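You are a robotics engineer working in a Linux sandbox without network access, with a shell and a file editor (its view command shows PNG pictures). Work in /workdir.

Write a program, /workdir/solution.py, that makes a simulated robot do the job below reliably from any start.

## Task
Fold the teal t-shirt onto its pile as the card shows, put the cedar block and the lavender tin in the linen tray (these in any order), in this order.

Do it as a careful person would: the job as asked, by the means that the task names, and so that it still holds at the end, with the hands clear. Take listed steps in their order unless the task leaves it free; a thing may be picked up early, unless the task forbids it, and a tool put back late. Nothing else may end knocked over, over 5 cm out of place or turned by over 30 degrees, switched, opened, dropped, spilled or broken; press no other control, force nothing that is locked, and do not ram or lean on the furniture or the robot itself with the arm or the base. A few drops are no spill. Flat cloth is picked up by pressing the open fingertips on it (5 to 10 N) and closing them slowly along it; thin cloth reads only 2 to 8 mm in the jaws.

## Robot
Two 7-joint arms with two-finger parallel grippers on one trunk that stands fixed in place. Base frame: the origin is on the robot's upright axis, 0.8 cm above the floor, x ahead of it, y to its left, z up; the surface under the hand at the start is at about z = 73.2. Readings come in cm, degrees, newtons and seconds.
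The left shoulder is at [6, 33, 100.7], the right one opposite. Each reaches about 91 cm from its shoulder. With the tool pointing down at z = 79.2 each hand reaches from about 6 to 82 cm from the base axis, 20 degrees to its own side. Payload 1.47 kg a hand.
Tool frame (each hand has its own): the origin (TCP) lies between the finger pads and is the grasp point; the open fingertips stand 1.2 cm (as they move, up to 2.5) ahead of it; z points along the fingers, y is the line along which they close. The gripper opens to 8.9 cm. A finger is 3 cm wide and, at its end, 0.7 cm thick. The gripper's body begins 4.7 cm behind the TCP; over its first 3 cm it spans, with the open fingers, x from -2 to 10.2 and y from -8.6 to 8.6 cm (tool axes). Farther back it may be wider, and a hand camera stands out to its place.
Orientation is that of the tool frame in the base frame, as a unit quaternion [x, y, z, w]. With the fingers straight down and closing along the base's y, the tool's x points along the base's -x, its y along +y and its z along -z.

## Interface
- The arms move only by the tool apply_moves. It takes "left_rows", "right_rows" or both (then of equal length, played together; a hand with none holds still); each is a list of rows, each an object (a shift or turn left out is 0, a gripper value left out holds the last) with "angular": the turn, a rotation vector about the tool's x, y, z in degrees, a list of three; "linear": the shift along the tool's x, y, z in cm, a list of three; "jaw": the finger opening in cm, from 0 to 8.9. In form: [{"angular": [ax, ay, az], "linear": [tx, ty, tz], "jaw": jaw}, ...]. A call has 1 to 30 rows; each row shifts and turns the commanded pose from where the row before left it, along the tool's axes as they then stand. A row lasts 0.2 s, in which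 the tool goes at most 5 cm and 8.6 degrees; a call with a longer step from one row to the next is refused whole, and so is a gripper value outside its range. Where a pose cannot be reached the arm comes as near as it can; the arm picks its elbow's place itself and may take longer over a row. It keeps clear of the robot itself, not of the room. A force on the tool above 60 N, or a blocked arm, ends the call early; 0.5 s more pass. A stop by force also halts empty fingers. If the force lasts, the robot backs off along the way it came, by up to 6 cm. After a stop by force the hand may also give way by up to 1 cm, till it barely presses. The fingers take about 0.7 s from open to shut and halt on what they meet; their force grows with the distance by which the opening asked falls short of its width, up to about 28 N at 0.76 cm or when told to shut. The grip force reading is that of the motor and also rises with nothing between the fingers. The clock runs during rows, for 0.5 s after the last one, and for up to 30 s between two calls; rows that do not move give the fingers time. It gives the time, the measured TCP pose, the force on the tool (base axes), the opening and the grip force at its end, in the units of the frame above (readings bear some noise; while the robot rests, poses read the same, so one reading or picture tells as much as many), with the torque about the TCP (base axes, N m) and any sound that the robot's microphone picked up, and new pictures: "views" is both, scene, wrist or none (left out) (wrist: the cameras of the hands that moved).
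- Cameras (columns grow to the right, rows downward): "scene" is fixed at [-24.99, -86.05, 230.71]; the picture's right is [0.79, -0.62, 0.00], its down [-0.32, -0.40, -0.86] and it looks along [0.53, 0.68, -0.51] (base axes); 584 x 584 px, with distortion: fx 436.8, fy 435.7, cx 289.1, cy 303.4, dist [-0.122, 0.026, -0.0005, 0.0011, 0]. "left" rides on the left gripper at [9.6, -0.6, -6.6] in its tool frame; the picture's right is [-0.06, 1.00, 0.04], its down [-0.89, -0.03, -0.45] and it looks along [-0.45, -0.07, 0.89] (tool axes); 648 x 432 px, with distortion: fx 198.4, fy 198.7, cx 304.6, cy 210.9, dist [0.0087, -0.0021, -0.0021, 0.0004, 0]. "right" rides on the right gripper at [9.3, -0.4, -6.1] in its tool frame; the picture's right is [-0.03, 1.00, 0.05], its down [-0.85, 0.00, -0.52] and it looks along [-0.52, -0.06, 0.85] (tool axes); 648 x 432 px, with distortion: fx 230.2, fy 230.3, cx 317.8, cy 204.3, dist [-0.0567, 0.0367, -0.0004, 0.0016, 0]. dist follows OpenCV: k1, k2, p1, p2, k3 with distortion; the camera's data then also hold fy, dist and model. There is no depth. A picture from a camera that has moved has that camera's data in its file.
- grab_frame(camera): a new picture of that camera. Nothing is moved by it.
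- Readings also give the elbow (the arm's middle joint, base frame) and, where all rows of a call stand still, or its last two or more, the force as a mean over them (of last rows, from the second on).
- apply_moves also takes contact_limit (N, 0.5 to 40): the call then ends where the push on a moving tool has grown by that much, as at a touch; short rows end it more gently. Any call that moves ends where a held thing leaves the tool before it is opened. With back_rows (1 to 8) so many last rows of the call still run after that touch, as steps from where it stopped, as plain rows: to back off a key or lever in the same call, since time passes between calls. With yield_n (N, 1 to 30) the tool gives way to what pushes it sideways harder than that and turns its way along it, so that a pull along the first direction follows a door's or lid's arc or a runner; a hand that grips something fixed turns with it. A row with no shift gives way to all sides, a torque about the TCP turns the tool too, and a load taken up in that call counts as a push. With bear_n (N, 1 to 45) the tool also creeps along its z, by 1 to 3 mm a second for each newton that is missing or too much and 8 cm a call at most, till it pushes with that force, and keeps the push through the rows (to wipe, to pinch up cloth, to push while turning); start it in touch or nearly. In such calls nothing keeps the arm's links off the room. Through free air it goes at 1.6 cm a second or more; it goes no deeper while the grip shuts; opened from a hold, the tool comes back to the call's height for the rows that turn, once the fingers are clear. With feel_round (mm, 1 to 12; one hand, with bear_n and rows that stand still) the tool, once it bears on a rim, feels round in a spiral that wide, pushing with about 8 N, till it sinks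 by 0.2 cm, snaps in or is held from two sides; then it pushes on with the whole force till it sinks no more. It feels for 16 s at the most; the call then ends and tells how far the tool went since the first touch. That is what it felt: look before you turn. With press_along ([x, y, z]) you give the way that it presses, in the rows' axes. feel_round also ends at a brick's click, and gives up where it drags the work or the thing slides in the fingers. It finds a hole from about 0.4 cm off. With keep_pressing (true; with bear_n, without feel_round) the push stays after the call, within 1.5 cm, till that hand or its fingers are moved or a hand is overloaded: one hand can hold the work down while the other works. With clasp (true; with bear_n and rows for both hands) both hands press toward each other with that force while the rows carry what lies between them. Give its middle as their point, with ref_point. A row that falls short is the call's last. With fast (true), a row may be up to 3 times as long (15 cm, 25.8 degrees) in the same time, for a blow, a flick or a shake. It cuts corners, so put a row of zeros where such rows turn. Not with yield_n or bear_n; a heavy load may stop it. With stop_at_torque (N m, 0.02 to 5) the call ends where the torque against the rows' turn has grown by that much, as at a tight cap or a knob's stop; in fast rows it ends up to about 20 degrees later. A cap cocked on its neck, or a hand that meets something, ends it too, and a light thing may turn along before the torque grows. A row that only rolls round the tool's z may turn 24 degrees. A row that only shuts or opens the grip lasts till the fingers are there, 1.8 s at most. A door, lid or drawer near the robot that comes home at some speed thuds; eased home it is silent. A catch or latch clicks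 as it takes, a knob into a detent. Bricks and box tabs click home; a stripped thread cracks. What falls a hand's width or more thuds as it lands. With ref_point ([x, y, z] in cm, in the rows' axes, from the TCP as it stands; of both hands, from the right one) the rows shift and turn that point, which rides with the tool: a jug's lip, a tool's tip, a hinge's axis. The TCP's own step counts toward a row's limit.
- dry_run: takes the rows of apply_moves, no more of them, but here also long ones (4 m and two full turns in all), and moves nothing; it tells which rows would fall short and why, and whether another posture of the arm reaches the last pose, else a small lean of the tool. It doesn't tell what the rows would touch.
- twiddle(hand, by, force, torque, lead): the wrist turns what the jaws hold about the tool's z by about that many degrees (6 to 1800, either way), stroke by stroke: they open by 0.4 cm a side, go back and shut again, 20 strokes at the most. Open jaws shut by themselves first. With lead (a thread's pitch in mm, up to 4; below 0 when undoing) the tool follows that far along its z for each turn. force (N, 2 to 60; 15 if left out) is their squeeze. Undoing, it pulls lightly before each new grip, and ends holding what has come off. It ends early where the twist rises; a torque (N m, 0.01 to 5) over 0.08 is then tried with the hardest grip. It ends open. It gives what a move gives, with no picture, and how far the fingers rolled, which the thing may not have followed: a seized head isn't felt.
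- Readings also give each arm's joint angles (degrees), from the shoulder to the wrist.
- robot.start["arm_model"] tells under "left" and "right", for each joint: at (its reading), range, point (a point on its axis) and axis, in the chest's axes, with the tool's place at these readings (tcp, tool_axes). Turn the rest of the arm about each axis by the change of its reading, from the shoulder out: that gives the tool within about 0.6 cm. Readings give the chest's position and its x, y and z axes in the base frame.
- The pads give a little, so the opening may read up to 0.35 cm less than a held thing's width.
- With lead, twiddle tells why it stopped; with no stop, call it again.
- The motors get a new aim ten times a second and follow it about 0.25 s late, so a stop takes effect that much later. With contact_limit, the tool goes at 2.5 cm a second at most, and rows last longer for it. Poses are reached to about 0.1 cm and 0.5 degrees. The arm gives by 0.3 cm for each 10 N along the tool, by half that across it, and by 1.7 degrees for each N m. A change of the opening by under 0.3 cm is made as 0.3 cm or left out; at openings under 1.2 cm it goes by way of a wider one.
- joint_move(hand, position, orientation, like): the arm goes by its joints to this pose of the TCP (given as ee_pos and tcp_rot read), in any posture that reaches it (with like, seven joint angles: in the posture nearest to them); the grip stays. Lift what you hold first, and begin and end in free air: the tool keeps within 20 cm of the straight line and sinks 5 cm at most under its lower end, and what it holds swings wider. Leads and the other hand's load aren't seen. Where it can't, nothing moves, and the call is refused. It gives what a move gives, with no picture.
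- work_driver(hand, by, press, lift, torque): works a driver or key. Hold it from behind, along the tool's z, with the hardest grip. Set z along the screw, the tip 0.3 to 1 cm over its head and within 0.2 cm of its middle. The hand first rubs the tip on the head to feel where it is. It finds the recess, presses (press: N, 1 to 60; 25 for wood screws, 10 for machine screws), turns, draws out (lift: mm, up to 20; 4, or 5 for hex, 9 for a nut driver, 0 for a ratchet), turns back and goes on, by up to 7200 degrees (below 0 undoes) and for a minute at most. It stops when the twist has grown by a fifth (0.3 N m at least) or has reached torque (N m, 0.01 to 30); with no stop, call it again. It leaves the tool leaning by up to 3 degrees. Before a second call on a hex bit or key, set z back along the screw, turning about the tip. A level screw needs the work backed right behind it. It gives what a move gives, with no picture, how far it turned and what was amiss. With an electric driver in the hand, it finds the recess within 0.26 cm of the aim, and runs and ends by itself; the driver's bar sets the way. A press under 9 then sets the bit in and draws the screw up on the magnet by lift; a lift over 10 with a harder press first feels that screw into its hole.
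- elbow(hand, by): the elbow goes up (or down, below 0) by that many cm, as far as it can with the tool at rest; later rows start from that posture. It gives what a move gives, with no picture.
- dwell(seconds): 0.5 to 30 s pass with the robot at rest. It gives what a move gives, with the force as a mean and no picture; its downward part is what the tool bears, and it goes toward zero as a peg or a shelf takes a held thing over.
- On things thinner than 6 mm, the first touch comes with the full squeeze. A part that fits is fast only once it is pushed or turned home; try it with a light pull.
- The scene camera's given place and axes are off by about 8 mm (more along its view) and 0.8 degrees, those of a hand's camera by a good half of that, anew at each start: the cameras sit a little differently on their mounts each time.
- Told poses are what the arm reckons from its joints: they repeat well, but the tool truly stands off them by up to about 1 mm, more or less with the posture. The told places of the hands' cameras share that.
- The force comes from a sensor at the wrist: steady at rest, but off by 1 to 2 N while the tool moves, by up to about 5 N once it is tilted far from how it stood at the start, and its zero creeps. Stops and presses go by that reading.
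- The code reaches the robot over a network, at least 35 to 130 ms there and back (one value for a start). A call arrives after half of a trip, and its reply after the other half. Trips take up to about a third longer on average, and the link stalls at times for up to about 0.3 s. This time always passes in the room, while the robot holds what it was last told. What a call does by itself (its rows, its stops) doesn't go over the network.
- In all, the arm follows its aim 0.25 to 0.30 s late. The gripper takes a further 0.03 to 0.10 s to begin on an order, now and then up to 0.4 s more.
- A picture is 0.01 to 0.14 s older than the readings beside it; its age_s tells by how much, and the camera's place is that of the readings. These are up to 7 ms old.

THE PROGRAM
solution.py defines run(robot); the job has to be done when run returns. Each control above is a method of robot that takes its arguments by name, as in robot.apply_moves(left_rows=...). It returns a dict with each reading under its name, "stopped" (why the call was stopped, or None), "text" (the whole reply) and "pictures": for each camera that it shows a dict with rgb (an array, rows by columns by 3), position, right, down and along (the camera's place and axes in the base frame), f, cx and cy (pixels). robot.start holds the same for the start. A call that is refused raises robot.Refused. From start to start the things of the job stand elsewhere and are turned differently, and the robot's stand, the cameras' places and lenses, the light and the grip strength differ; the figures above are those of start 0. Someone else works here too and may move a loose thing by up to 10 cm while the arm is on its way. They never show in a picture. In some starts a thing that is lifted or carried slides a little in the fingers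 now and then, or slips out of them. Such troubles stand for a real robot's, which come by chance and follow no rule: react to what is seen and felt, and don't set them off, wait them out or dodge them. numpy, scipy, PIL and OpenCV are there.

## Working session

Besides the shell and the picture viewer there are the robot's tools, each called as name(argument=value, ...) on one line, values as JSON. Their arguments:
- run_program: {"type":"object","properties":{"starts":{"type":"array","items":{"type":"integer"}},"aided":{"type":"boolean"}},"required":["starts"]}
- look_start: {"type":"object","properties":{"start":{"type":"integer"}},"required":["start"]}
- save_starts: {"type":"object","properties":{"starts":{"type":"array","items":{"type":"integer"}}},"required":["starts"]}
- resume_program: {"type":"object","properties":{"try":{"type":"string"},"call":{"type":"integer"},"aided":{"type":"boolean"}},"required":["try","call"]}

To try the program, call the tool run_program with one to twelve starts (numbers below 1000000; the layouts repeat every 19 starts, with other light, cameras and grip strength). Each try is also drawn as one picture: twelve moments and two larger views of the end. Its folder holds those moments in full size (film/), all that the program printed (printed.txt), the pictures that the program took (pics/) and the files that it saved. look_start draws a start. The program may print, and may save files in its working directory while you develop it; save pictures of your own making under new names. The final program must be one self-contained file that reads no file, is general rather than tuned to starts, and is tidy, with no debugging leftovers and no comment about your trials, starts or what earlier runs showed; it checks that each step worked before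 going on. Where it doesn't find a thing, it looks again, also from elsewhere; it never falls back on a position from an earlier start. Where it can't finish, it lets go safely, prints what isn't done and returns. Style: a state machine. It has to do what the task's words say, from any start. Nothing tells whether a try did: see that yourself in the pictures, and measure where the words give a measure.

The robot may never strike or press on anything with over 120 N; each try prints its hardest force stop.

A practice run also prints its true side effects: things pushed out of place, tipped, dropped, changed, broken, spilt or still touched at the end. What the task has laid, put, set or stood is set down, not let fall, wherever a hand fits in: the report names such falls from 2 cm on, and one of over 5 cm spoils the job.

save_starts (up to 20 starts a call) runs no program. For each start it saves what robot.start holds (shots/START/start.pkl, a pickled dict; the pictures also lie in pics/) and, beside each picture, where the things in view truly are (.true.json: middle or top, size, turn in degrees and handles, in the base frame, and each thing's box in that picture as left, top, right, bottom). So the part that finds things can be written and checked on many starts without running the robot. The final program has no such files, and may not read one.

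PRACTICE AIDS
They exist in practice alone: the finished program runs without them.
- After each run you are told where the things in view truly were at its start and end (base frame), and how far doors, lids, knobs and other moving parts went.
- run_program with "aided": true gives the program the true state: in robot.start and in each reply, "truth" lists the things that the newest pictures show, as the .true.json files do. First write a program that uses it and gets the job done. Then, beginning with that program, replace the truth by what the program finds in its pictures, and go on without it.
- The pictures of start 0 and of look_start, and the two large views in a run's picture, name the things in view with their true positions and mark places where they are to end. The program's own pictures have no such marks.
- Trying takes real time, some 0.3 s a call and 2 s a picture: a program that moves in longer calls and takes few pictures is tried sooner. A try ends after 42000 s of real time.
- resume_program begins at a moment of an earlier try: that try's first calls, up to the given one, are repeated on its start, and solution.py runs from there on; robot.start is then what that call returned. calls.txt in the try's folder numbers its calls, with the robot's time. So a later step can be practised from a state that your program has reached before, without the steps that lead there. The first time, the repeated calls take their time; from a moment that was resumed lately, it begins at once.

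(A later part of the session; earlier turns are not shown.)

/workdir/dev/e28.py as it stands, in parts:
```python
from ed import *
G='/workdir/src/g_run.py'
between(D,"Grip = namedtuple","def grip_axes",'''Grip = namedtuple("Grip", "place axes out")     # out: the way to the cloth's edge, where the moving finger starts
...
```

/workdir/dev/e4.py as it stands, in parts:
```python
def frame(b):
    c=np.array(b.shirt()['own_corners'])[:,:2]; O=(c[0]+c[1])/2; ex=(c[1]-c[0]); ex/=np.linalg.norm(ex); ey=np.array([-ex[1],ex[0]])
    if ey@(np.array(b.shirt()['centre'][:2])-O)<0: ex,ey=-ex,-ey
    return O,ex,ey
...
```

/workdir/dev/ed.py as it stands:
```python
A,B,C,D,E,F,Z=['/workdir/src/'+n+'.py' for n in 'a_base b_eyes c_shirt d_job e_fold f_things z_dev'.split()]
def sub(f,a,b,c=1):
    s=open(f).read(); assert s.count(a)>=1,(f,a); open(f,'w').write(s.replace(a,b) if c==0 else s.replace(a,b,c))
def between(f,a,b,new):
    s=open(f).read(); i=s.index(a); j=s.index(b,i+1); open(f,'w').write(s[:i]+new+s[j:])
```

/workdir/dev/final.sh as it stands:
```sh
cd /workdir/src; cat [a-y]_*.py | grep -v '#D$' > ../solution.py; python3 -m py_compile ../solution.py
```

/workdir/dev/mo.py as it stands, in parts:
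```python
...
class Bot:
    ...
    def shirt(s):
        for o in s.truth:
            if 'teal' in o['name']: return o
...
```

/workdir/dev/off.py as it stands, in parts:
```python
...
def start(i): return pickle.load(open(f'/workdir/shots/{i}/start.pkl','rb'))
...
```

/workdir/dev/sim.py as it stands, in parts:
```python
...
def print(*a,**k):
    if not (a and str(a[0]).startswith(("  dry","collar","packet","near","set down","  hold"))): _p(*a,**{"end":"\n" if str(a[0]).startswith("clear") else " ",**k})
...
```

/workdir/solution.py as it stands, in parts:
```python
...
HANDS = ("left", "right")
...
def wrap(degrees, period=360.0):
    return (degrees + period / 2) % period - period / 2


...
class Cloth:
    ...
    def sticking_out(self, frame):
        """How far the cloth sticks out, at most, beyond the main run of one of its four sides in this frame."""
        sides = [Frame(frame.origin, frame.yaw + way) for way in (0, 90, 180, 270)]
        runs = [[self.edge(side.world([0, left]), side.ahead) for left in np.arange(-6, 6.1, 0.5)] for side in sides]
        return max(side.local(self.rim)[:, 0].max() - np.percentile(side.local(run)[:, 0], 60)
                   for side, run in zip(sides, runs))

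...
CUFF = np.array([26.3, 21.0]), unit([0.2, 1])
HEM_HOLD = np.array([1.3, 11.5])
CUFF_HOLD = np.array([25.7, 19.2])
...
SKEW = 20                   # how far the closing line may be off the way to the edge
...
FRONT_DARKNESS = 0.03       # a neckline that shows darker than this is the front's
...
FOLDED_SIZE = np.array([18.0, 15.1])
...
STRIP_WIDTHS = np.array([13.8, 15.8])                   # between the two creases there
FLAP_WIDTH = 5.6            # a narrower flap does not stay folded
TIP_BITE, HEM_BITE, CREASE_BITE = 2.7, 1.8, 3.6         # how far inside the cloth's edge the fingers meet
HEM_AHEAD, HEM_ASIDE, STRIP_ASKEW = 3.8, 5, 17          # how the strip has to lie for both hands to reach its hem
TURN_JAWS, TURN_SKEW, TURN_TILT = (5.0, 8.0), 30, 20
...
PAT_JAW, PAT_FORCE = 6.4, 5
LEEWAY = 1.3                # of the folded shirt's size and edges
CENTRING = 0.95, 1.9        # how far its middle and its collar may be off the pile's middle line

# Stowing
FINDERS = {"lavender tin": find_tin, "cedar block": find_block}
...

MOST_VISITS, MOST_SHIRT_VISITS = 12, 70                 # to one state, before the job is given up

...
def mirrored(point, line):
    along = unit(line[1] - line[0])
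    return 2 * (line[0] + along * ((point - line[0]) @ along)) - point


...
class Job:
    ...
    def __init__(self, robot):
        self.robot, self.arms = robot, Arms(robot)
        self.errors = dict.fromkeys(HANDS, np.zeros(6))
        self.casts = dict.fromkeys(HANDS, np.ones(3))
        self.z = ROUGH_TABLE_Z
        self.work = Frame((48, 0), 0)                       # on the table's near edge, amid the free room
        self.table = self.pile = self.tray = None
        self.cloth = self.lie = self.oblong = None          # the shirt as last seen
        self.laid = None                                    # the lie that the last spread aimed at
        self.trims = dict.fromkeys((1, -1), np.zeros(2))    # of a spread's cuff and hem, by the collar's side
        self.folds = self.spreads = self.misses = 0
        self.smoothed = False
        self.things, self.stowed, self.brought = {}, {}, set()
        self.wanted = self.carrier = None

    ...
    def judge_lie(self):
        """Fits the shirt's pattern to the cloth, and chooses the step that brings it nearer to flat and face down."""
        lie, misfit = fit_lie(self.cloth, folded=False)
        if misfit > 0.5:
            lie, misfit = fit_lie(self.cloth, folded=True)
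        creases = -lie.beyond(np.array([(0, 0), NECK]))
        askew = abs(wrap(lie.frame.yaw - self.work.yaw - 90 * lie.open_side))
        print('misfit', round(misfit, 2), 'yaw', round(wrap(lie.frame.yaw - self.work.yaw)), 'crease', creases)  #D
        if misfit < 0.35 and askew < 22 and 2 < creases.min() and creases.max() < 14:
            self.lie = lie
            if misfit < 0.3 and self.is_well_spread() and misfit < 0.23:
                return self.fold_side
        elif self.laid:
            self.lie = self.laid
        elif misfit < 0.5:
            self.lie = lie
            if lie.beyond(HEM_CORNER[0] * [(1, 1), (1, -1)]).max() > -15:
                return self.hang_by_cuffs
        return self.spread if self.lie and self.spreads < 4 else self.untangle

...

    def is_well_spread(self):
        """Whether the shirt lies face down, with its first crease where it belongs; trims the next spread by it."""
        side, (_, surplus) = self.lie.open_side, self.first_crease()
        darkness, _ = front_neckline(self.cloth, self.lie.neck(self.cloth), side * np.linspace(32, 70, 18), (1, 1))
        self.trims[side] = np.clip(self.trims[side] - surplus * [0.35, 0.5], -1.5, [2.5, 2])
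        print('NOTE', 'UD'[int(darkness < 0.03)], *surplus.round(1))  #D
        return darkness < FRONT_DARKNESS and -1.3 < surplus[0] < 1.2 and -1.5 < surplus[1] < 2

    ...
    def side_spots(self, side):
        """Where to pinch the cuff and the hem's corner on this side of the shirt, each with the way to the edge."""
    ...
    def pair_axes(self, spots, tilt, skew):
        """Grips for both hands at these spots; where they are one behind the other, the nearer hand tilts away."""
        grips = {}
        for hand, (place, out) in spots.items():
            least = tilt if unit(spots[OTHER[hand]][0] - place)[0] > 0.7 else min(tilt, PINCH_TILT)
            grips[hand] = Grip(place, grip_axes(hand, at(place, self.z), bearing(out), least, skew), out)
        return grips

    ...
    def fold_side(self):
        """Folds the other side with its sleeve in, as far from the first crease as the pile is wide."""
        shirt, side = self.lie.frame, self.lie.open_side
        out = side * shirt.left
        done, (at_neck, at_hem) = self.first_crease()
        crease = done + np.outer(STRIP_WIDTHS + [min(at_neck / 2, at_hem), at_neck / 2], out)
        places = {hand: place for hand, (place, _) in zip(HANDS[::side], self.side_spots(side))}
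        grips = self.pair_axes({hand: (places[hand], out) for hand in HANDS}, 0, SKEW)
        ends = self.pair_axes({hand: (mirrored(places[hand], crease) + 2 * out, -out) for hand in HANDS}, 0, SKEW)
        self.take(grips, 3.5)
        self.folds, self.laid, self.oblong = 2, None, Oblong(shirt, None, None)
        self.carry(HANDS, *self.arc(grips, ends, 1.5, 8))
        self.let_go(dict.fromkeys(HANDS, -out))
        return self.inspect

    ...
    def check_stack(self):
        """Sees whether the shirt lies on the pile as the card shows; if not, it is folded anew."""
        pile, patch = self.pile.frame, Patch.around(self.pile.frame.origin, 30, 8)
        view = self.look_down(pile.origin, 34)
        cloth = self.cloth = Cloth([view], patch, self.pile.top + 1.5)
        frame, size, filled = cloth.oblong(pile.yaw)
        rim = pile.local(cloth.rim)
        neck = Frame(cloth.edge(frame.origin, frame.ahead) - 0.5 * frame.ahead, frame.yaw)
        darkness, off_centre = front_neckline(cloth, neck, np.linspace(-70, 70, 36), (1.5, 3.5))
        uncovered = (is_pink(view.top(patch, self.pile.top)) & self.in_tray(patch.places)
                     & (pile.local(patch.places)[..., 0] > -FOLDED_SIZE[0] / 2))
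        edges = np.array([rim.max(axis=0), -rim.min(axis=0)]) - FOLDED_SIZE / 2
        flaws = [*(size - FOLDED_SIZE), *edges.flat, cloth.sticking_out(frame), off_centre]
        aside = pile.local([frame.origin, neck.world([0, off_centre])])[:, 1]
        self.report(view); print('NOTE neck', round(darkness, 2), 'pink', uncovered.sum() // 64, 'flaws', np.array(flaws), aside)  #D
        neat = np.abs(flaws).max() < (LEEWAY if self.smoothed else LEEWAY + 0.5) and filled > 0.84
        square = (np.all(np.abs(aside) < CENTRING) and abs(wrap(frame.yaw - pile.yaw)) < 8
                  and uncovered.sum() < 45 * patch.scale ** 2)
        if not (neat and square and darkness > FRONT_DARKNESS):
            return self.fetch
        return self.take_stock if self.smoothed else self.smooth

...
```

View /workdir/view/a.png

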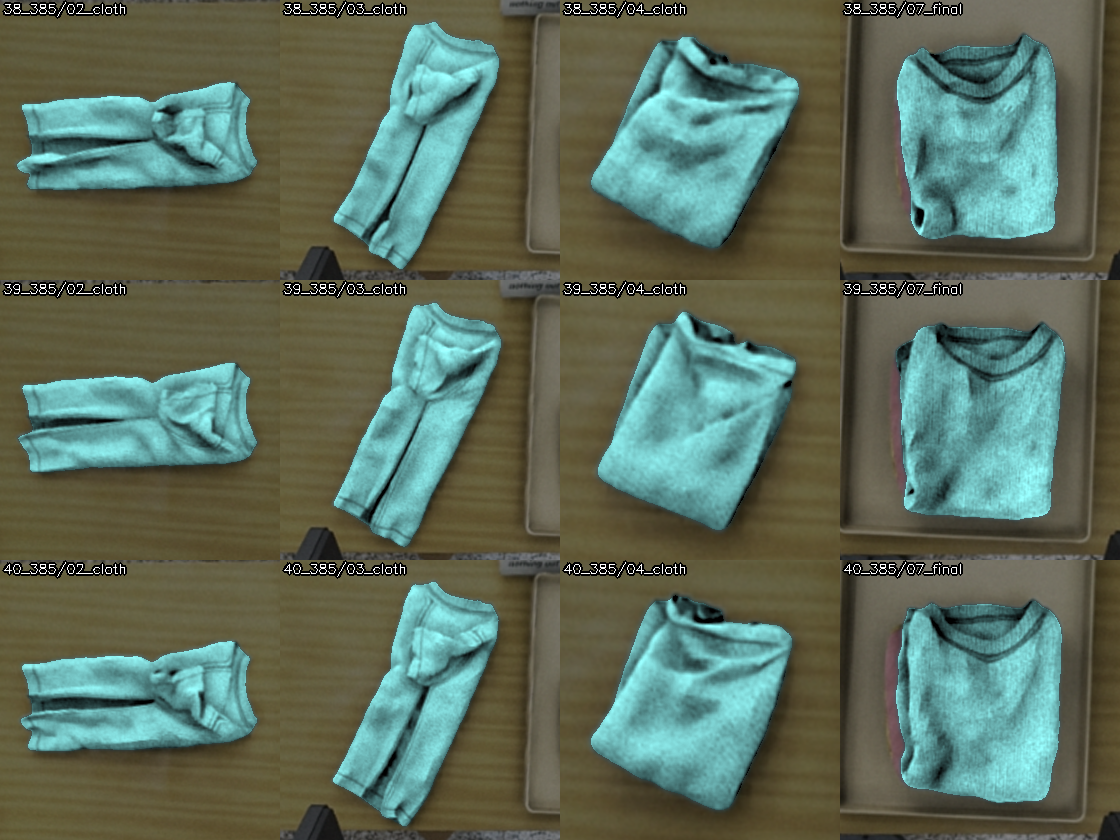

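```bash
cd /workdir/dev; cp -r ../src src40; cat > e34.py <<'EOF'
from ed import *
sub(E,"""            if misfit < 0.3 and self.is_well_spread() and misfit < 0.23:
""","""            if misfit < 0.3 and self.is_well_spread(misfit):
""")
sub(E,'''    def is_well_spread(self):
        """Whether the shirt lies face down, with its first crease where it belongs; trims the next spread by it."""''',
'''    def is_well_spread(self, misfit):
        """Whether the shirt lies smooth and face down, with its first crease in place; trims the next spread by it."""''')
sub(E,"return darkness < FRONT_DARKNESS and -1.3 <","return misfit < 0.24 and darkness < FRONT_DARKNESS and -1.3 <")
sub(E,"""        places = {hand: place for hand, (place, _) in zip(HANDS[::side], self.side_spots(side))}
        grips = self.pair_axes({hand: (places[hand], out) for hand in HANDS}, 0, SKEW)
        ends = self.pair_axes({hand: (mirrored(places[hand], crease) + 2 * out, -out) for hand in HANDS}, 0, SKEW)
""","""        places, goals = {}, {}
        for hand, (place, _), pull in zip(HANDS[::side], self.side_spots(side), (CUFF_PULL, 0)):
            places[hand], goals[hand] = place, mirrored(place, crease) + 2 * out + pull * shirt.ahead
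        grips = self.pair_axes({hand: (places[hand], out) for hand in HANDS}, 0, SKEW)
        ends = self.pair_axes({hand: (goals[hand], -out) for hand in HANDS}, 0, SKEW)
""")
sub(D,"""FLAP_WIDTH = 5.6            # a narrower flap does not stay folded
""","""FLAP_WIDTH = 5.6            # a narrower flap does not stay folded
CUFF_PULL = 0.8             # toward the collar, so that the folded cuff does not gape
""")
sub(D,"""LEEWAY = 1.3                # of the folded shirt's size and edges
CENTRING = 0.95, 1.9        # how far its middle and its collar may be off the pile's middle line
""","""LEEWAY = 1.3                # of the folded shirt's size and edges
CENTRING = 0.95, 1.9        # how far its middle and its collar may be off the pile's middle line
EASING, MOST_EASE = 0.12, 0.8                           # these limits widen each time the shirt is folded anew
""")
sub(D,"MOST_VISITS, MOST_SHIRT_VISITS = 12, 70                 #","MOST_VISITS, MOST_SHIRT_VISITS = 16, 130                #")
sub(D,"self.folds = self.spreads = self.misses = 0","self.folds = self.spreads = self.misses = self.refolds = 0")
sub(E,"""        flaws = [*(size - FOLDED_SIZE), *edges.flat, cloth.sticking_out(frame), off_centre]
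""","""        flaws = [*(size - FOLDED_SIZE), *edges.flat, off_centre]
""")
sub(E,"""        neat = np.abs(flaws).max() < (LEEWAY if self.smoothed else LEEWAY + 0.5) and filled > 0.84
        square = (np.all(np.abs(aside) < CENTRING) and abs(wrap(frame.yaw - pile.yaw)) < 8
                  and uncovered.sum() < 45 * patch.scale ** 2)
        if not (neat and square and darkness > FRONT_DARKNESS):
            return self.fetch
""","""        leeway, ease = LEEWAY if self.smoothed else LEEWAY + 0.5, min(EASING * self.refolds, MOST_EASE)
        neat = np.abs(flaws).max() - ease < leeway and cloth.sticking_out(frame) < leeway and filled > 0.84
        square = (np.all(np.abs(aside) - ease < CENTRING) and abs(wrap(frame.yaw - pile.yaw)) < 8
                  and uncovered.sum() < 45 * patch.scale ** 2)
        if not (neat and square and darkness > FRONT_DARKNESS):
            self.refolds += 1
            return self.fetch
""")
sub(D,"HEM_HOLD = np.array([1.3, 11.5])","HEM_HOLD = np.array([1.3, 11.7])")
EOF
python3 e34.py; sh final.sh; cd ..; awk 'length>120' solution.py; grep -n "print\|pickle\|open(\|truth\|keep(" solution.py; wc -l solution.py; python3 -m pyflakes solution.py 2>&1 | head; tail -32 solution.py; cat dev/mock.py | head -30
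```

```text
1551:            print(f"Hitch in {state.__name__}: {hitch}")
1558:        print("Not done: the t-shirt is not folded onto its pile.")
1561:            print(f"Not done: the {name} is not in the tray.")
1561 solution.py
python3.13: No module named pyflakes
                self.arms.swing(OTHER[hand], self.parked(OTHER[hand]))
                self.arms.swing(hand, self.carried(hand, self.spot(20, 0, 42)))
                self.trail(hand, SIDE[hand])
        for hand in HANDS:
            self.withdraw(hand)




def run(robot):
    """Steps through the states; after a hitch it lets go and returns to the state that looks again."""
    job = Job(robot)
    stowing = job.take_stock, job.pick, job.pass_on, job.stow
    fallbacks = {job.survey: job.survey, job.find_room: job.find_room, job.smooth: job.check_stack,
                 **dict.fromkeys(stowing, job.take_stock)}
    state, visits = job.survey, Counter()
    while state and visits[state] < (MOST_VISITS if state in fallbacks else MOST_SHIRT_VISITS):
        visits[state] += 1
        try:
            state = state()
        except Hitch as hitch:
            print(f"Hitch in {state.__name__}: {hitch}")
            state = fallbacks.get(state, job.inspect)
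            with suppress(Hitch):
                job.recover()
    with suppress(Hitch):
        job.recover()
    if state and state not in stowing:
        print("Not done: the t-shirt is not folded onto its pile.")
    for name in FINDERS:
        if name not in job.stowed:
            print(f"Not done: the {name} is not in the tray.")
"""kinematic stand-in with a flat painted world, for smoke tests: mock.py START"""
import sys,os,runpy,pickle,json,numpy as np,cv2
from scipy.spatial.transform import Rotation as Ro
S=int(sys.argv[1]); os.makedirs(f'/tmp/m_start{S}',exist_ok=True); os.chdir(f'/tmp/m_start{S}')
G=runpy.run_path('/workdir/solution.py'); View,Patch,Frame=G['View'],G['Patch'],G['Frame']
def pic(f):
    p=json.load(open(f+'.json')); p['rgb']=cv2.imread(f+'.png')[...,::-1].copy(); return p
pa=Patch(Frame((0,0),0),(10,110),(-90,90),6); Z=74
a,b=(View(pic(sorted(__import__('glob').glob(f'/workdir/runs/009_start{S}/pics/*_{h}.png'))[-1][:-4])).top(pa,Z) for h in('left','right')); world=np.where(pa.places[...,1:]>0,a,b); world[world.sum(2)==0]=120
class R:
    class Refused(Exception): pass
    def __init__(s):
        s.P={h:[np.array([50,y,100.]),np.diag([1.,-1,-1]),8.9] for h,y in(('left',25),('right',-25))}; s.t=0; s.start=s.rep()
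    def pic(s,h):
        if h=='scene': return {}
        p,A,_=s.P[h]; o=p+A@[9.5,0,-6.4]; al=A@[-.485,0,.875]; r=A@[0,1,0]; d=np.cross(al,r)
        u,v=np.meshgrid((np.arange(648)-324)/230,(np.arange(432)-216)/230); D=u[...,None]*r+v[...,None]*d+al
        X=o+D*((Z-o[2])/np.minimum(D[...,2:],-1e-3))
        return dict(rgb=cv2.remap(world,pa.pixels(X).astype(np.float32),None,1,borderValue=(120,120,120)).clip(0,255).astype(np.uint8),position=o,right=r,down=d,along=al,f=230,cx=324,cy=216)
    def rep(s,cams=(),stop=None):
        r=dict(time_s=s.t,stopped=stop,text='time_s',pictures={c:s.pic(c) for c in cams})
        for h,(p,A,j) in s.P.items(): r.update({h+'_ee_pos':p.tolist(),h+'_tcp_rot':Ro.from_matrix(A).as_quat().tolist(),h+'_finger_gap':max(j,float(os.environ.get('GAP',.3))),h+'_force':[0,0,0],h+'_joint angles':[0]*7,h+'_grasp_force':5})
        return r
    def apply_moves(s,left_rows=None,right_rows=None,views=None,contact_limit=None,**k):
        stop=None
        for h,rows in(('left',left_rows),('right',right_rows)):
            for r in rows or ():
                assert len(rows)<=30 and np.linalg.norm(r['linear'])<=5*(3 if k.get('fast') else 1) and np.linalg.norm(r['angular'])<=8.6*(3 if k.get('fast') else 1),r
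                p,A,j=s.P[h]; s.P[h]=[p+A@r['linear'],A@Ro.from_rotvec(r['angular'],degrees=True).as_matrix(),r.get('jaw',j)]
                if contact_limit and p[2]-2.5<Z and (A@r['linear'])[2]<-.01: break
```

```bash
cd /workdir/dev; python3 - <<'EOF'
from ed import *
p='/workdir/src/f_things.py'; t=open(p).read().rstrip('\n')+'\n\n\n'; open(p,'w').write(t)
p='/workdir/src/g_run.py'; t=open(p).read().lstrip('\n')
t=t.replace("        except Hitch as hitch:\n","        except (Hitch, ValueError, IndexError, cv2.error) as hitch:     # the latter: a picture showed too little\n")
open(p,'w').write(t)
EOF
sh final.sh; cd ..; awk 'length>120' solution.py; python3 - <<'EOF'
import re,ast
t=open('/workdir/solution.py').read()
print([t[:m.start()].count('\n') for m in re.finditer(r'\n{4,}',t)])
names=re.findall(r'\b[A-Za-z_][A-Za-z_0-9]*\b',t)
from collections import Counter
c=Counter(names); tree=ast.parse(t)
defs=[n.name for n in ast.walk(tree) if isinstance(n,(ast.FunctionDef,ast.ClassDef))]+[n.id for n in ast.walk(tree) if isinstance(n,ast.Name) and isinstance(n.ctx,ast.Store)]
print(sorted({d for d in defs if c[d]==1}))
EOF
cp solution.py dev/final_v2.py; df -h /workdir | tail -1
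```

```text
[]
[]
/dev/vda        252G   15G   67G  18% /
```

run_program(starts=[430,431,432,433,434,435,436,437,438,439,440,441], aided=false)

```text
start 430: the program ran to its end; ended at 703 s after 342 calls; force stops 0; side effects: none; picture: runs/041_start430/film.png
truly, at the start (base frame, cm): teal baby t-shirt middle [73.3, 41.5, 76.6], its own corners (two of the hem, then the upper outer ends) [[77.9, 45.5, 73.4], [74.6, 43.7, 73.4], [64.7, 45.7, 73.9], [77.5, 32.7, 73.4]], the middle of its top edge [65.5, 36.4, 74.0], 24% lying open; cedar block middle [52.5, 53.5, 74.3], turned -134.0 degrees; linen tray top [67.4, -25.2, 73.7], turned -87.0 degrees; lavender tin middle [55.5, 36.9, 74.4], turned 17.0 degrees; folded baby t-shirt middle [62.7, -26.0, 76.7], turned -86.0 degrees; folded baby t-shirt middle [63.2, -25.3, 74.7], turned -88.0 degrees; linen tray middle [67.4, -25.2, 74.4], turned -87.0 degrees
truly, at the end (base frame, cm): teal baby t-shirt middle [62.0, -26.6, 79.0], its own corners (two of the hem, then the upper outer ends) [[70.7, -23.3, 79.0], [71.1, -30.3, 78.4], [64.2, -20.7, 79.3], [63.6, -32.1, 78.9]], the middle of its top edge [70.7, -25.8, 79.5], 26% lying open; cedar block middle [78.0, -20.0, 74.7], turned -177.0 degrees; linen tray top [67.4, -25.2, 73.7], turned -87.0 degrees; lavender tin middle [78.9, -28.9, 74.8], turned -74.0 degrees; folded baby t-shirt middle [62.7, -26.0, 76.7], turned -86.0 degrees; folded baby t-shirt middle [63.2, -25.3, 74.7], turned -88.0 degrees; linen tray middle [67.4, -25.2, 74.4], turned -87.0 degrees; folding card middle [92.1, -18.8, 84.9], turned -88.0 degrees
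Hitch in stow: stopped in row 9 (right hand): the held thing left the tool; the commanded pose is now the measured one
Hitch in pick: stopped in row 3 (right hand): the held thing left the tool; the commanded pose is now the measured one

start 431: the program ran to its end; ended at 981 s after 431 calls; force stops 0; side effects: none; picture: runs/041_start431/film.png
truly, at the start (base frame, cm): teal baby t-shirt middle [83.6, 19.7, 77.1], its own corners (two of the hem, then the upper outer ends) [[88.4, 20.1, 74.6], [89.2, 27.7, 74.8], [90.8, 26.8, 74.6], [88.3, 10.4, 75.5]], the middle of its top edge [82.3, 24.0, 77.1], 23% lying open; cedar block middle [60.3, 39.8, 75.4], turned -89.0 degrees; linen tray top [65.9, -38.3, 74.8], turned -94.0 degrees; lavender tin middle [55.9, 26.3, 75.6], turned -7.0 degrees
truly, at the end (base frame, cm): teal baby t-shirt middle [60.4, -37.9, 80.1], its own corners (two of the hem, then the upper outer ends) [[68.5, -34.7, 79.0], [69.1, -41.7, 79.8], [62.2, -32.9, 79.8], [63.5, -43.5, 80.6]], the middle of its top edge [69.0, -37.2, 80.0], 24% lying open; cedar block middle [78.2, -34.3, 75.8], turned 177.0 degrees; lavender tin middle [77.9, -43.5, 76.0], turned -60.0 degrees; folded baby t-shirt middle [60.9, -38.5, 77.8], turned -92.0 degrees; folded baby t-shirt middle [61.5, -37.9, 75.8], turned -95.0 degrees; linen tray middle [65.9, -38.3, 75.5], turned -94.0 degrees; folding card middle [89.3, -37.3, 86.1], turned -93.0 degrees
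truly, parts that move: brown carton left bottom flap turns from 90 (shut) to 0 (open) degrees: 0 at the start, 0 to 0 on the way, 0 at the end; brown carton front bottom flap turns from 90 (shut) to 0 (open) degrees: 0 at the start, 0 to 0 on the way, 0 at the end; brown carton back bottom flap turns from 90 (shut) to 0 (open) degrees: 0 at the start, 0 to 0 on the way, 0 at the end

start 432: the program ran to its end; ended at 1536 s after 652 calls; force stops 0; side effects: none; picture: runs/041_start432/film.png
truly, at the start (base frame, cm): teal baby t-shirt middle [76.3, 17.4, 77.9], its own corners (two of the hem, then the upper outer ends) [[81.1, 21.1, 74.6], [77.7, 19.5, 74.6], [68.0, 22.2, 75.1], [79.9, 8.3, 74.6]], the middle of its top edge [68.1, 12.8, 75.2], 24% lying open; cedar block middle [59.2, 30.2, 75.5], turned -114.0 degrees; linen tray top [67.2, -44.8, 74.9], turned -91.0 degrees; lavender tin middle [58.5, 18.4, 75.6], turned -13.0 degrees; folded baby t-shirt middle [62.6, -45.2, 77.9], turned -90.0 degrees; folded baby t-shirt middle [63.2, -44.6, 75.9], turned -93.0 degrees; linen tray middle [67.2, -44.8, 75.6], turned -91.0 degrees
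truly, at the end (base frame, cm): teal baby t-shirt middle [60.0, -45.9, 80.0], its own corners (two of the hem, then the upper outer ends) [[68.5, -44.2, 79.4], [68.8, -48.7, 80.1], [61.8, -41.0, 80.3], [63.1, -50.4, 80.0]], the middle of its top edge [68.8, -45.6, 79.5], 27% lying open; cedar block middle [77.2, -41.3, 75.9], turned 179.0 degrees; lavender tin middle [77.6, -50.4, 76.0], turned -58.0 degrees; folded baby t-shirt middle [61.9, -46.0, 77.9], turned -90.0 degrees; folded baby t-shirt middle [62.4, -45.4, 75.9], turned -92.0 degrees; linen tray middle [67.0, -45.6, 75.6], turned -91.0 degrees; folding card middle [90.3, -46.1, 86.1], turned -88.0 degrees
truly, parts that move: brown carton left bottom flap turns from 90 (shut) to 0 (open) degrees: 0 at the start, 0 to 0 on the way, 0 at the end; brown carton front bottom flap turns from 90 (shut) to 0 (open) degrees: 0 at the start, 0 to 0 on the way, 0 at the end

start 433: the program ran to its end; ended at 440 s after 208 calls; force stops 0; side effects: none; picture: runs/041_start433/film.png
truly, at the start (base frame, cm): teal baby t-shirt middle [77.0, 37.9, 77.6], its own corners (two of the hem, then the upper outer ends) [[81.5, 42.0, 74.4], [78.3, 40.2, 74.4], [68.4, 42.2, 74.9], [81.2, 29.1, 74.4]], the middle of its top edge [69.2, 32.8, 75.0], 24% lying open; cedar block middle [57.6, 45.5, 75.3], turned -92.0 degrees; lavender tin middle [60.8, 36.4, 75.4], turned -1.0 degrees
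truly, at the end (base frame, cm): teal baby t-shirt middle [67.2, -28.4, 79.9], its own corners (two of the hem, then the upper outer ends) [[76.4, -23.0, 79.9], [76.3, -31.5, 79.2], [68.7, -23.1, 80.3], [69.1, -32.8, 79.9]], the middle of its top edge [75.9, -28.4, 79.5], 26% lying open; cedar block middle [82.5, -22.5, 75.8], turned -180.0 degrees; lavender tin middle [82.9, -31.7, 75.8], turned -24.0 degrees; folded baby t-shirt middle [68.0, -27.7, 77.7], turned -88.0 degrees; folded baby t-shirt middle [68.5, -27.0, 75.7], turned -91.0 degrees; linen tray middle [72.4, -27.1, 75.4], turned -90.0 degrees; folding card middle [95.4, -22.9, 85.9], turned -89.0 degrees
truly, parts that move: brown carton back bottom flap turns from 90 (shut) to 0 (open) degrees: 0 at the start, 0 to 0 on the way, 0 at the end; brown carton front bottom flap turns from 90 (shut) to 0 (open) degrees: 0 at the start, 0 to 0 on the way, 0 at the end; brown carton left bottom flap turns from 90 (shut) to 0 (open) degrees: 0 at the start, 0 to 0 on the way, 0 at the end; brown carton left wall turns from 90 (shut) to 0 (open) degrees: 2 at the start, 2 to 2 on the way, 2 at the end

start 434: the program ran to its end; ended at 423 s after 222 calls; force stops 0; side effects: none; picture: runs/041_start434/film.png
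truly, at the start (base frame, cm): teal baby t-shirt middle [74.2, 29.0, 76.5], its own corners (two of the hem, then the upper outer ends) [[78.6, 33.1, 73.3], [75.4, 31.3, 73.3], [65.4, 33.0, 73.8], [78.6, 20.3, 73.3]], the middle of its top edge [66.5, 23.6, 73.9], 24% lying open; cedar block middle [52.1, 40.6, 74.2], turned -96.0 degrees; linen tray top [71.8, -38.3, 73.6], turned -83.0 degrees; lavender tin middle [59.7, 28.5, 74.2], turned 5.0 degrees
truly, at the end (base frame, cm): teal baby t-shirt middle [66.3, -39.9, 78.8], its own corners (two of the hem, then the upper outer ends) [[74.0, -33.8, 78.6], [75.5, -39.4, 78.7], [67.7, -34.9, 79.6], [69.8, -44.9, 78.5]], the middle of its top edge [74.2, -36.3, 78.7], 26% lying open; cedar block middle [83.2, -32.1, 74.6], turned -173.0 degrees; lavender tin middle [84.8, -41.1, 74.6], turned -15.0 degrees; folded baby t-shirt middle [66.9, -39.5, 76.6], turned -81.0 degrees; folded baby t-shirt middle [67.4, -38.8, 74.6], turned -84.0 degrees; linen tray middle [71.8, -38.3, 74.3], turned -83.0 degrees; folding card middle [94.6, -33.7, 84.8], turned -84.0 degrees
truly, parts that move: brown carton left bottom flap turns from 90 (shut) to 0 (open) degrees: 0 at the start, 0 to 0 on the way, 0 at the end; brown carton back wall turns from 90 (shut) to 0 (open) degrees: 178 at the start, 178 to 178 on the way, 178 at the end; brown carton back bottom flap turns from 90 (shut) to 0 (open) degrees: 0 at the start, 0 to 0 on the way, 0 at the end
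Hitch in pick: stopped in row 3 (left hand): the held thing left the tool; the commanded pose is now the measured one
Hitch in pick: stopped in row 3 (left hand): the held thing left the tool; the commanded pose is now the measured one

start 435: the program ran to its end; ended at 702 s after 321 calls; force stops 0; side effects: none; picture: runs/041_start435/film.png
truly, at the start (base frame, cm): teal baby t-shirt middle [76.2, 25.9, 78.0], its own corners (two of the hem, then the upper outer ends) [[78.9, 27.2, 75.1], [81.5, 21.0, 75.1], [79.7, 18.0, 75.1], [70.8, 31.7, 75.2]], the middle of its top edge [77.5, 23.1, 78.7], 23% lying open; cedar block middle [56.1, 39.1, 76.0], turned -76.0 degrees; linen tray top [68.6, -41.3, 75.4], turned -89.0 degrees; lavender tin middle [54.3, 27.7, 76.0], turned -17.0 degrees; folded baby t-shirt middle [63.9, -41.9, 78.4], turned -87.0 degrees; folded baby t-shirt middle [64.4, -41.3, 76.4], turned -90.0 degrees
truly, at the end (base frame, cm): teal baby t-shirt middle [62.4, -41.9, 80.6], its own corners (two of the hem, then the upper outer ends) [[71.5, -39.4, 80.7], [72.3, -45.2, 80.8], [63.8, -37.4, 81.2], [64.7, -45.9, 80.5]], the middle of its top edge [70.8, -41.3, 81.1], 27% lying open; cedar block middle [79.8, -36.2, 76.4], turned 2.0 degrees; lavender tin middle [80.1, -45.2, 76.4], turned -71.0 degrees; folded baby t-shirt middle [63.9, -42.0, 78.4], turned -87.0 degrees; folded baby t-shirt middle [64.4, -41.3, 76.4], turned -90.0 degrees; linen tray middle [68.6, -41.3, 76.1], turned -89.0 degrees; folding card middle [91.0, -35.8, 86.6], turned -87.0 degrees
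truly, parts that move: brown carton left bottom flap turns from 90 (shut) to 0 (open) degrees: 0 at the start, 0 to 0 on the way, 0 at the end; brown carton front bottom flap turns from 90 (shut) to 0 (open) degrees: 0 at the start, 0 to 0 on the way, 0 at the end; brown carton back wall turns from 90 (shut) to 0 (open) degrees: 178 at the start, 178 to 178 on the way, 178 at the end; brown carton back bottom flap turns from 90 (shut) to 0 (open) degrees: 0 at the start, 0 to 0 on the way, 0 at the end; brown carton back top flap turns from 90 (shut) to 0 (open) degrees: 0 at the start, 0 to 0 on the way, 0 at the end

start 436: the program ran to its end; ended at 525 s after 230 calls; force stops 0; side effects: none; picture: runs/041_start436/film.png
truly, at the start (base frame, cm): teal baby t-shirt middle [76.1, 25.4, 76.5], its own corners (two of the hem, then the upper outer ends) [[82.0, 28.3, 75.2], [86.2, 20.5, 74.5], [84.1, 18.9, 75.3], [72.0, 29.1, 74.4]], the middle of its top edge [76.9, 22.6, 77.2], 27% lying open; cedar block middle [56.9, 33.8, 75.4], turned -121.0 degrees; linen tray top [73.9, -41.5, 74.7], turned -88.0 degrees; lavender tin middle [56.8, 25.3, 75.4], turned 6.0 degrees
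truly, at the end (base frame, cm): teal baby t-shirt middle [67.7, -42.1, 79.9], its own corners (two of the hem, then the upper outer ends) [[76.2, -39.4, 79.7], [77.2, -45.5, 80.0], [69.7, -37.7, 80.6], [69.9, -46.6, 79.7]], the middle of its top edge [76.5, -40.7, 79.8], 27% lying open; cedar block middle [84.1, -36.4, 75.8], turned -178.0 degrees; lavender tin middle [84.2, -45.9, 75.8], turned -43.0 degrees; folded baby t-shirt middle [69.0, -42.2, 77.7], turned -87.0 degrees; folded baby t-shirt middle [69.5, -41.5, 75.7], turned -89.0 degrees; linen tray middle [73.7, -41.5, 75.4], turned -88.0 degrees; folding card middle [97.6, -34.4, 86.0], turned -86.0 degrees
truly, parts that move: brown carton left bottom flap turns from 90 (shut) to 0 (open) degrees: 0 at the start, 0 to 0 on the way, 0 at the end; brown carton front bottom flap turns from 90 (shut) to 0 (open) degrees: 0 at the start, 0 to 0 on the way, 0 at the end; brown carton back bottom flap turns from 90 (shut) to 0 (open) degrees: 0 at the start, 0 to 0 on the way, 0 at the end

start 437: the program ran to its end; ended at 581 s after 272 calls; force stops 0; side effects: none; picture: runs/041_start437/film.png
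truly, at the start (base frame, cm): teal baby t-shirt middle [76.3, 33.1, 76.2], its own corners (two of the hem, then the upper outer ends) [[79.0, 34.5, 73.3], [81.6, 28.3, 73.3], [79.8, 25.3, 73.2], [70.8, 38.9, 73.4]], the middle of its top edge [77.6, 30.4, 76.9], 23% lying open; cedar block middle [55.1, 48.0, 74.2], turned -113.0 degrees; linen tray top [68.2, -31.5, 73.6], turned -89.0 degrees; lavender tin middle [60.8, 33.0, 74.3], turned -24.0 degrees; folded baby t-shirt middle [63.5, -32.1, 76.6], turned -88.0 degrees; folded baby t-shirt middle [64.1, -31.5, 74.6], turned -91.0 degrees; linen tray middle [68.2, -31.5, 74.3], turned -89.0 degrees
truly, at the end (base frame, cm): teal baby t-shirt middle [62.3, -31.9, 78.8], its own corners (two of the hem, then the upper outer ends) [[72.0, -26.6, 78.6], [71.0, -33.4, 77.7], [64.0, -26.6, 79.9], [64.8, -35.5, 78.5]], the middle of its top edge [70.7, -32.0, 78.4], 25% lying open; cedar block middle [79.0, -26.8, 74.6], turned -179.0 degrees; lavender tin middle [79.4, -35.9, 74.7], turned -50.0 degrees; folded baby t-shirt middle [63.4, -32.1, 76.6], turned -88.0 degrees; folded baby t-shirt middle [64.0, -31.5, 74.6], turned -90.0 degrees; linen tray middle [68.2, -31.5, 74.3], turned -89.0 degrees; folding card middle [92.1, -31.7, 84.8], turned -88.0 degrees
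truly, parts that move: brown carton back wall turns from 90 (shut) to 0 (open) degrees: 178 at the start, 178 to 178 on the way, 178 at the end; brown carton back bottom flap turns from 90 (shut) to 0 (open) degrees: 0 at the start, 0 to 0 on the way, 0 at the end; brown carton back top flap turns from 90 (shut) to 0 (open) degrees: 0 at the start, 0 to 0 on the way, 0 at the end
Hitch in pick: the lavender tin is not in the fingers

start 438: the program ran to its end; ended at 1580 s after 685 calls; force stops 0; side effects: none; picture: runs/041_start438/film.png
truly, at the start (base frame, cm): teal baby t-shirt middle [79.9, 12.0, 78.3], its own corners (two of the hem, then the upper outer ends) [[84.9, 15.4, 75.1], [81.4, 14.1, 75.1], [71.9, 17.4, 75.6], [82.8, 2.7, 75.1]], the middle of its top edge [71.4, 8.0, 75.7], 24% lying open; cedar block middle [59.1, 25.7, 75.9], turned -95.0 degrees; linen tray top [65.2, -46.6, 75.4], turned -92.0 degrees; lavender tin middle [59.2, 11.0, 76.1], turned -18.0 degrees; folded baby t-shirt middle [60.7, -47.0, 78.4], turned -91.0 degrees; folded baby t-shirt middle [61.2, -46.4, 76.4], turned -93.0 degrees; linen tray middle [65.2, -46.6, 76.1], turned -92.0 degrees
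truly, at the end (base frame, cm): teal baby t-shirt middle [60.3, -47.1, 80.5], its own corners (two of the hem, then the upper outer ends) [[70.0, -43.9, 80.0], [69.4, -50.5, 81.0], [63.1, -43.4, 80.9], [61.6, -50.9, 80.4]], the middle of its top edge [68.2, -47.9, 80.4], 27% lying open; cedar block middle [75.6, -42.5, 76.3], turned -2.0 degrees; lavender tin middle [75.6, -51.7, 76.5], turned -60.0 degrees; folded baby t-shirt middle [60.6, -47.0, 78.4], turned -91.0 degrees; folded baby t-shirt middle [61.2, -46.4, 76.4], turned -93.0 degrees; linen tray middle [65.2, -46.6, 76.1], turned -92.0 degrees; folding card middle [87.7, -53.8, 86.6], turned -95.0 degrees
truly, parts that move: brown carton left wall turns from 90 (shut) to 0 (open) degrees: 2 at the start, 2 to 2 on the way, 2 at the end; brown carton left bottom flap turns from 90 (shut) to 0 (open) degrees: 0 at the start, 0 to 0 on the way, 0 at the end; brown carton front bottom flap turns from 90 (shut) to 0 (open) degrees: 0 at the start, 0 to 0 on the way, 0 at the end
Hitch in untangle: stopped in row 10 (right hand): the held thing left the tool; the commanded pose is now the measured one

start 439: the program ran to its end; ended at 566 s after 357 calls; force stops 0; side effects: none; picture: runs/041_start439/film.png
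truly, at the start (base frame, cm): teal baby t-shirt middle [80.7, 21.4, 76.8], its own corners (two of the hem, then the upper outer ends) [[78.0, 20.3, 73.9], [75.8, 26.6, 73.9], [77.7, 29.4, 73.8], [85.8, 15.3, 74.0]], the middle of its top edge [79.6, 24.2, 77.5], 22% lying open; cedar block middle [63.7, 38.1, 74.7], turned -48.0 degrees; linen tray top [67.3, -42.4, 74.2], turned -97.0 degrees; lavender tin middle [60.9, 23.9, 74.8], turned 10.0 degrees; folded baby t-shirt middle [62.2, -42.4, 77.2], turned -95.0 degrees; folded baby t-shirt middle [62.8, -41.8, 75.2], turned -98.0 degrees; linen tray middle [67.3, -42.4, 74.9], turned -97.0 degrees
truly, at the end (base frame, cm): teal baby t-shirt middle [61.8, -42.1, 79.4], its own corners (two of the hem, then the upper outer ends) [[72.1, -39.7, 79.2], [70.0, -47.1, 79.2], [64.6, -37.6, 79.8], [61.1, -46.4, 79.1]], the middle of its top edge [70.4, -42.8, 80.0], 26% lying open; cedar block middle [63.7, 38.1, 74.7], turned -48.0 degrees; lavender tin middle [79.1, -48.1, 75.2], turned -42.0 degrees; folded baby t-shirt middle [62.2, -42.4, 77.2], turned -95.0 degrees; folded baby t-shirt middle [62.8, -41.8, 75.2], turned -98.0 degrees; linen tray middle [67.3, -42.4, 74.9], turned -97.0 degrees
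truly, parts that move: brown carton left bottom flap turns from 90 (shut) to 0 (open) degrees: 0 at the start, 0 to 0 on the way, 0 at the end; brown carton front bottom flap turns from 90 (shut) to 0 (open) degrees: 0 at the start, 0 to 0 on the way, 0 at the end
Hitch in pick: the cedar block is no longer where it was
Hitch in pick: the cedar block is no longer where it was
Hitch in pick: the cedar block is no longer where it was
Hitch in pick: the cedar block is no longer where it was
Hitch in pick: the cedar block is no longer where it was
Hitch in pick: the cedar block is no longer where it was
Hitch in pick: the cedar block is no longer where it was
Hitch in pick: the cedar block is no longer where it was
Hitch in pick: the cedar block is no longer where it was
Hitch in pick: the cedar block is no longer where it was
Hitch in pick: the cedar block is no longer where it was
Hitch in pick: the cedar block is no longer where it was
Hitch in pick: the cedar block is no longer where it was
Hitch in pick: the cedar block is no longer where it was
Hitch in pick: the cedar block is no longer where it was
Not done: the cedar block is not in the tray.

start 440: the program ran to its end; ended at 467 s after 217 calls; force stops 0; side effects: none; picture: runs/041_start440/film.png
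truly, at the start (base frame, cm): teal baby t-shirt middle [76.5, 38.1, 76.9], its own corners (two of the hem, then the upper outer ends) [[81.2, 42.0, 73.7], [77.9, 40.4, 73.7], [68.1, 42.7, 74.1], [80.5, 29.2, 73.6]], the middle of its top edge [68.6, 33.3, 74.2], 24% lying open; cedar block middle [56.0, 49.6, 74.6], turned -91.0 degrees; linen tray top [70.5, -23.5, 73.9], turned -90.0 degrees; lavender tin middle [56.4, 39.0, 74.7], turned 3.0 degrees; folded baby t-shirt middle [65.9, -24.0, 76.9], turned -89.0 degrees; folded baby t-shirt middle [66.4, -23.4, 74.9], turned -92.0 degrees; linen tray middle [70.5, -23.5, 74.6], turned -90.0 degrees
truly, at the end (base frame, cm): teal baby t-shirt middle [65.4, -24.6, 79.0], its own corners (two of the hem, then the upper outer ends) [[74.3, -22.9, 79.1], [75.2, -27.2, 78.8], [68.0, -19.7, 79.5], [66.2, -30.0, 79.0]], the middle of its top edge [73.7, -26.0, 79.6], 26% lying open; cedar block middle [81.3, -19.7, 75.0], turned 178.0 degrees; lavender tin middle [81.3, -29.0, 75.1], turned -27.0 degrees; folded baby t-shirt middle [66.2, -24.4, 76.9], turned -91.0 degrees; folded baby t-shirt middle [66.7, -23.8, 74.9], turned -93.0 degrees; linen tray middle [70.8, -24.0, 74.6], turned -92.0 degrees; folding card middle [93.7, -23.4, 85.2], turned -87.0 degrees
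truly, parts that move: brown carton back wall turns from 90 (shut) to 0 (open) degrees: 178 at the start, 178 to 178 on the way, 178 at the end; brown carton back bottom flap turns from 90 (shut) to 0 (open) degrees: 0 at the start, 0 to 0 on the way, 0 at the end

start 441: the program ran to its end; ended at 938 s after 410 calls; force stops 0; side effects: none; picture: runs/041_start441/film.png
truly, at the start (base frame, cm): teal baby t-shirt middle [75.8, 33.4, 76.6], its own corners (two of the hem, then the upper outer ends) [[73.2, 31.9, 73.7], [70.2, 37.9, 73.7], [71.7, 41.0, 73.7], [81.6, 28.0, 73.8]], the middle of its top edge [74.3, 36.0, 77.3], 22% lying open; cedar block middle [54.3, 44.0, 74.6], turned -49.0 degrees; linen tray top [69.9, -25.7, 74.0], turned -82.0 degrees; lavender tin middle [55.1, 34.1, 74.7], turned 20.0 degrees; folded baby t-shirt middle [65.5, -26.9, 77.0], turned -81.0 degrees; folded baby t-shirt middle [65.9, -26.2, 75.0], turned -83.0 degrees; linen tray middle [69.9, -25.7, 74.8], turned -82.0 degrees
truly, at the end (base frame, cm): teal baby t-shirt middle [64.7, -27.1, 79.2], its own corners (two of the hem, then the upper outer ends) [[72.9, -21.6, 78.3], [72.5, -28.3, 79.3], [67.7, -22.0, 80.2], [68.0, -29.7, 79.1]], the middle of its top edge [73.3, -26.4, 78.6], 26% lying open; cedar block middle [79.2, -19.8, 75.0], turned 8.0 degrees; lavender tin middle [80.8, -28.8, 75.1], turned 7.0 degrees; folded baby t-shirt middle [65.5, -26.9, 77.0], turned -81.0 degrees; folded baby t-shirt middle [65.9, -26.2, 75.0], turned -83.0 degrees; linen tray middle [69.9, -25.7, 74.8], turned -82.0 degrees; folding card middle [93.5, -27.7, 85.2], turned -85.0 degrees
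truly, parts that move: brown carton back wall turns from 90 (shut) to 0 (open) degrees: 178 at the start, 178 to 178 on the way, 178 at the end; brown carton left bottom flap turns from 90 (shut) to 0 (open) degrees: 0 at the start, 0 to 0 on the way, 0 at the end; brown carton back top flap turns from 90 (shut) to 0 (open) degrees: 0 at the start, 0 to 0 on the way, 0 at the end; brown carton back bottom flap turns from 90 (shut) to 0 (open) degrees: 0 at the start, 0 to 0 on the way, 0 at the end
```

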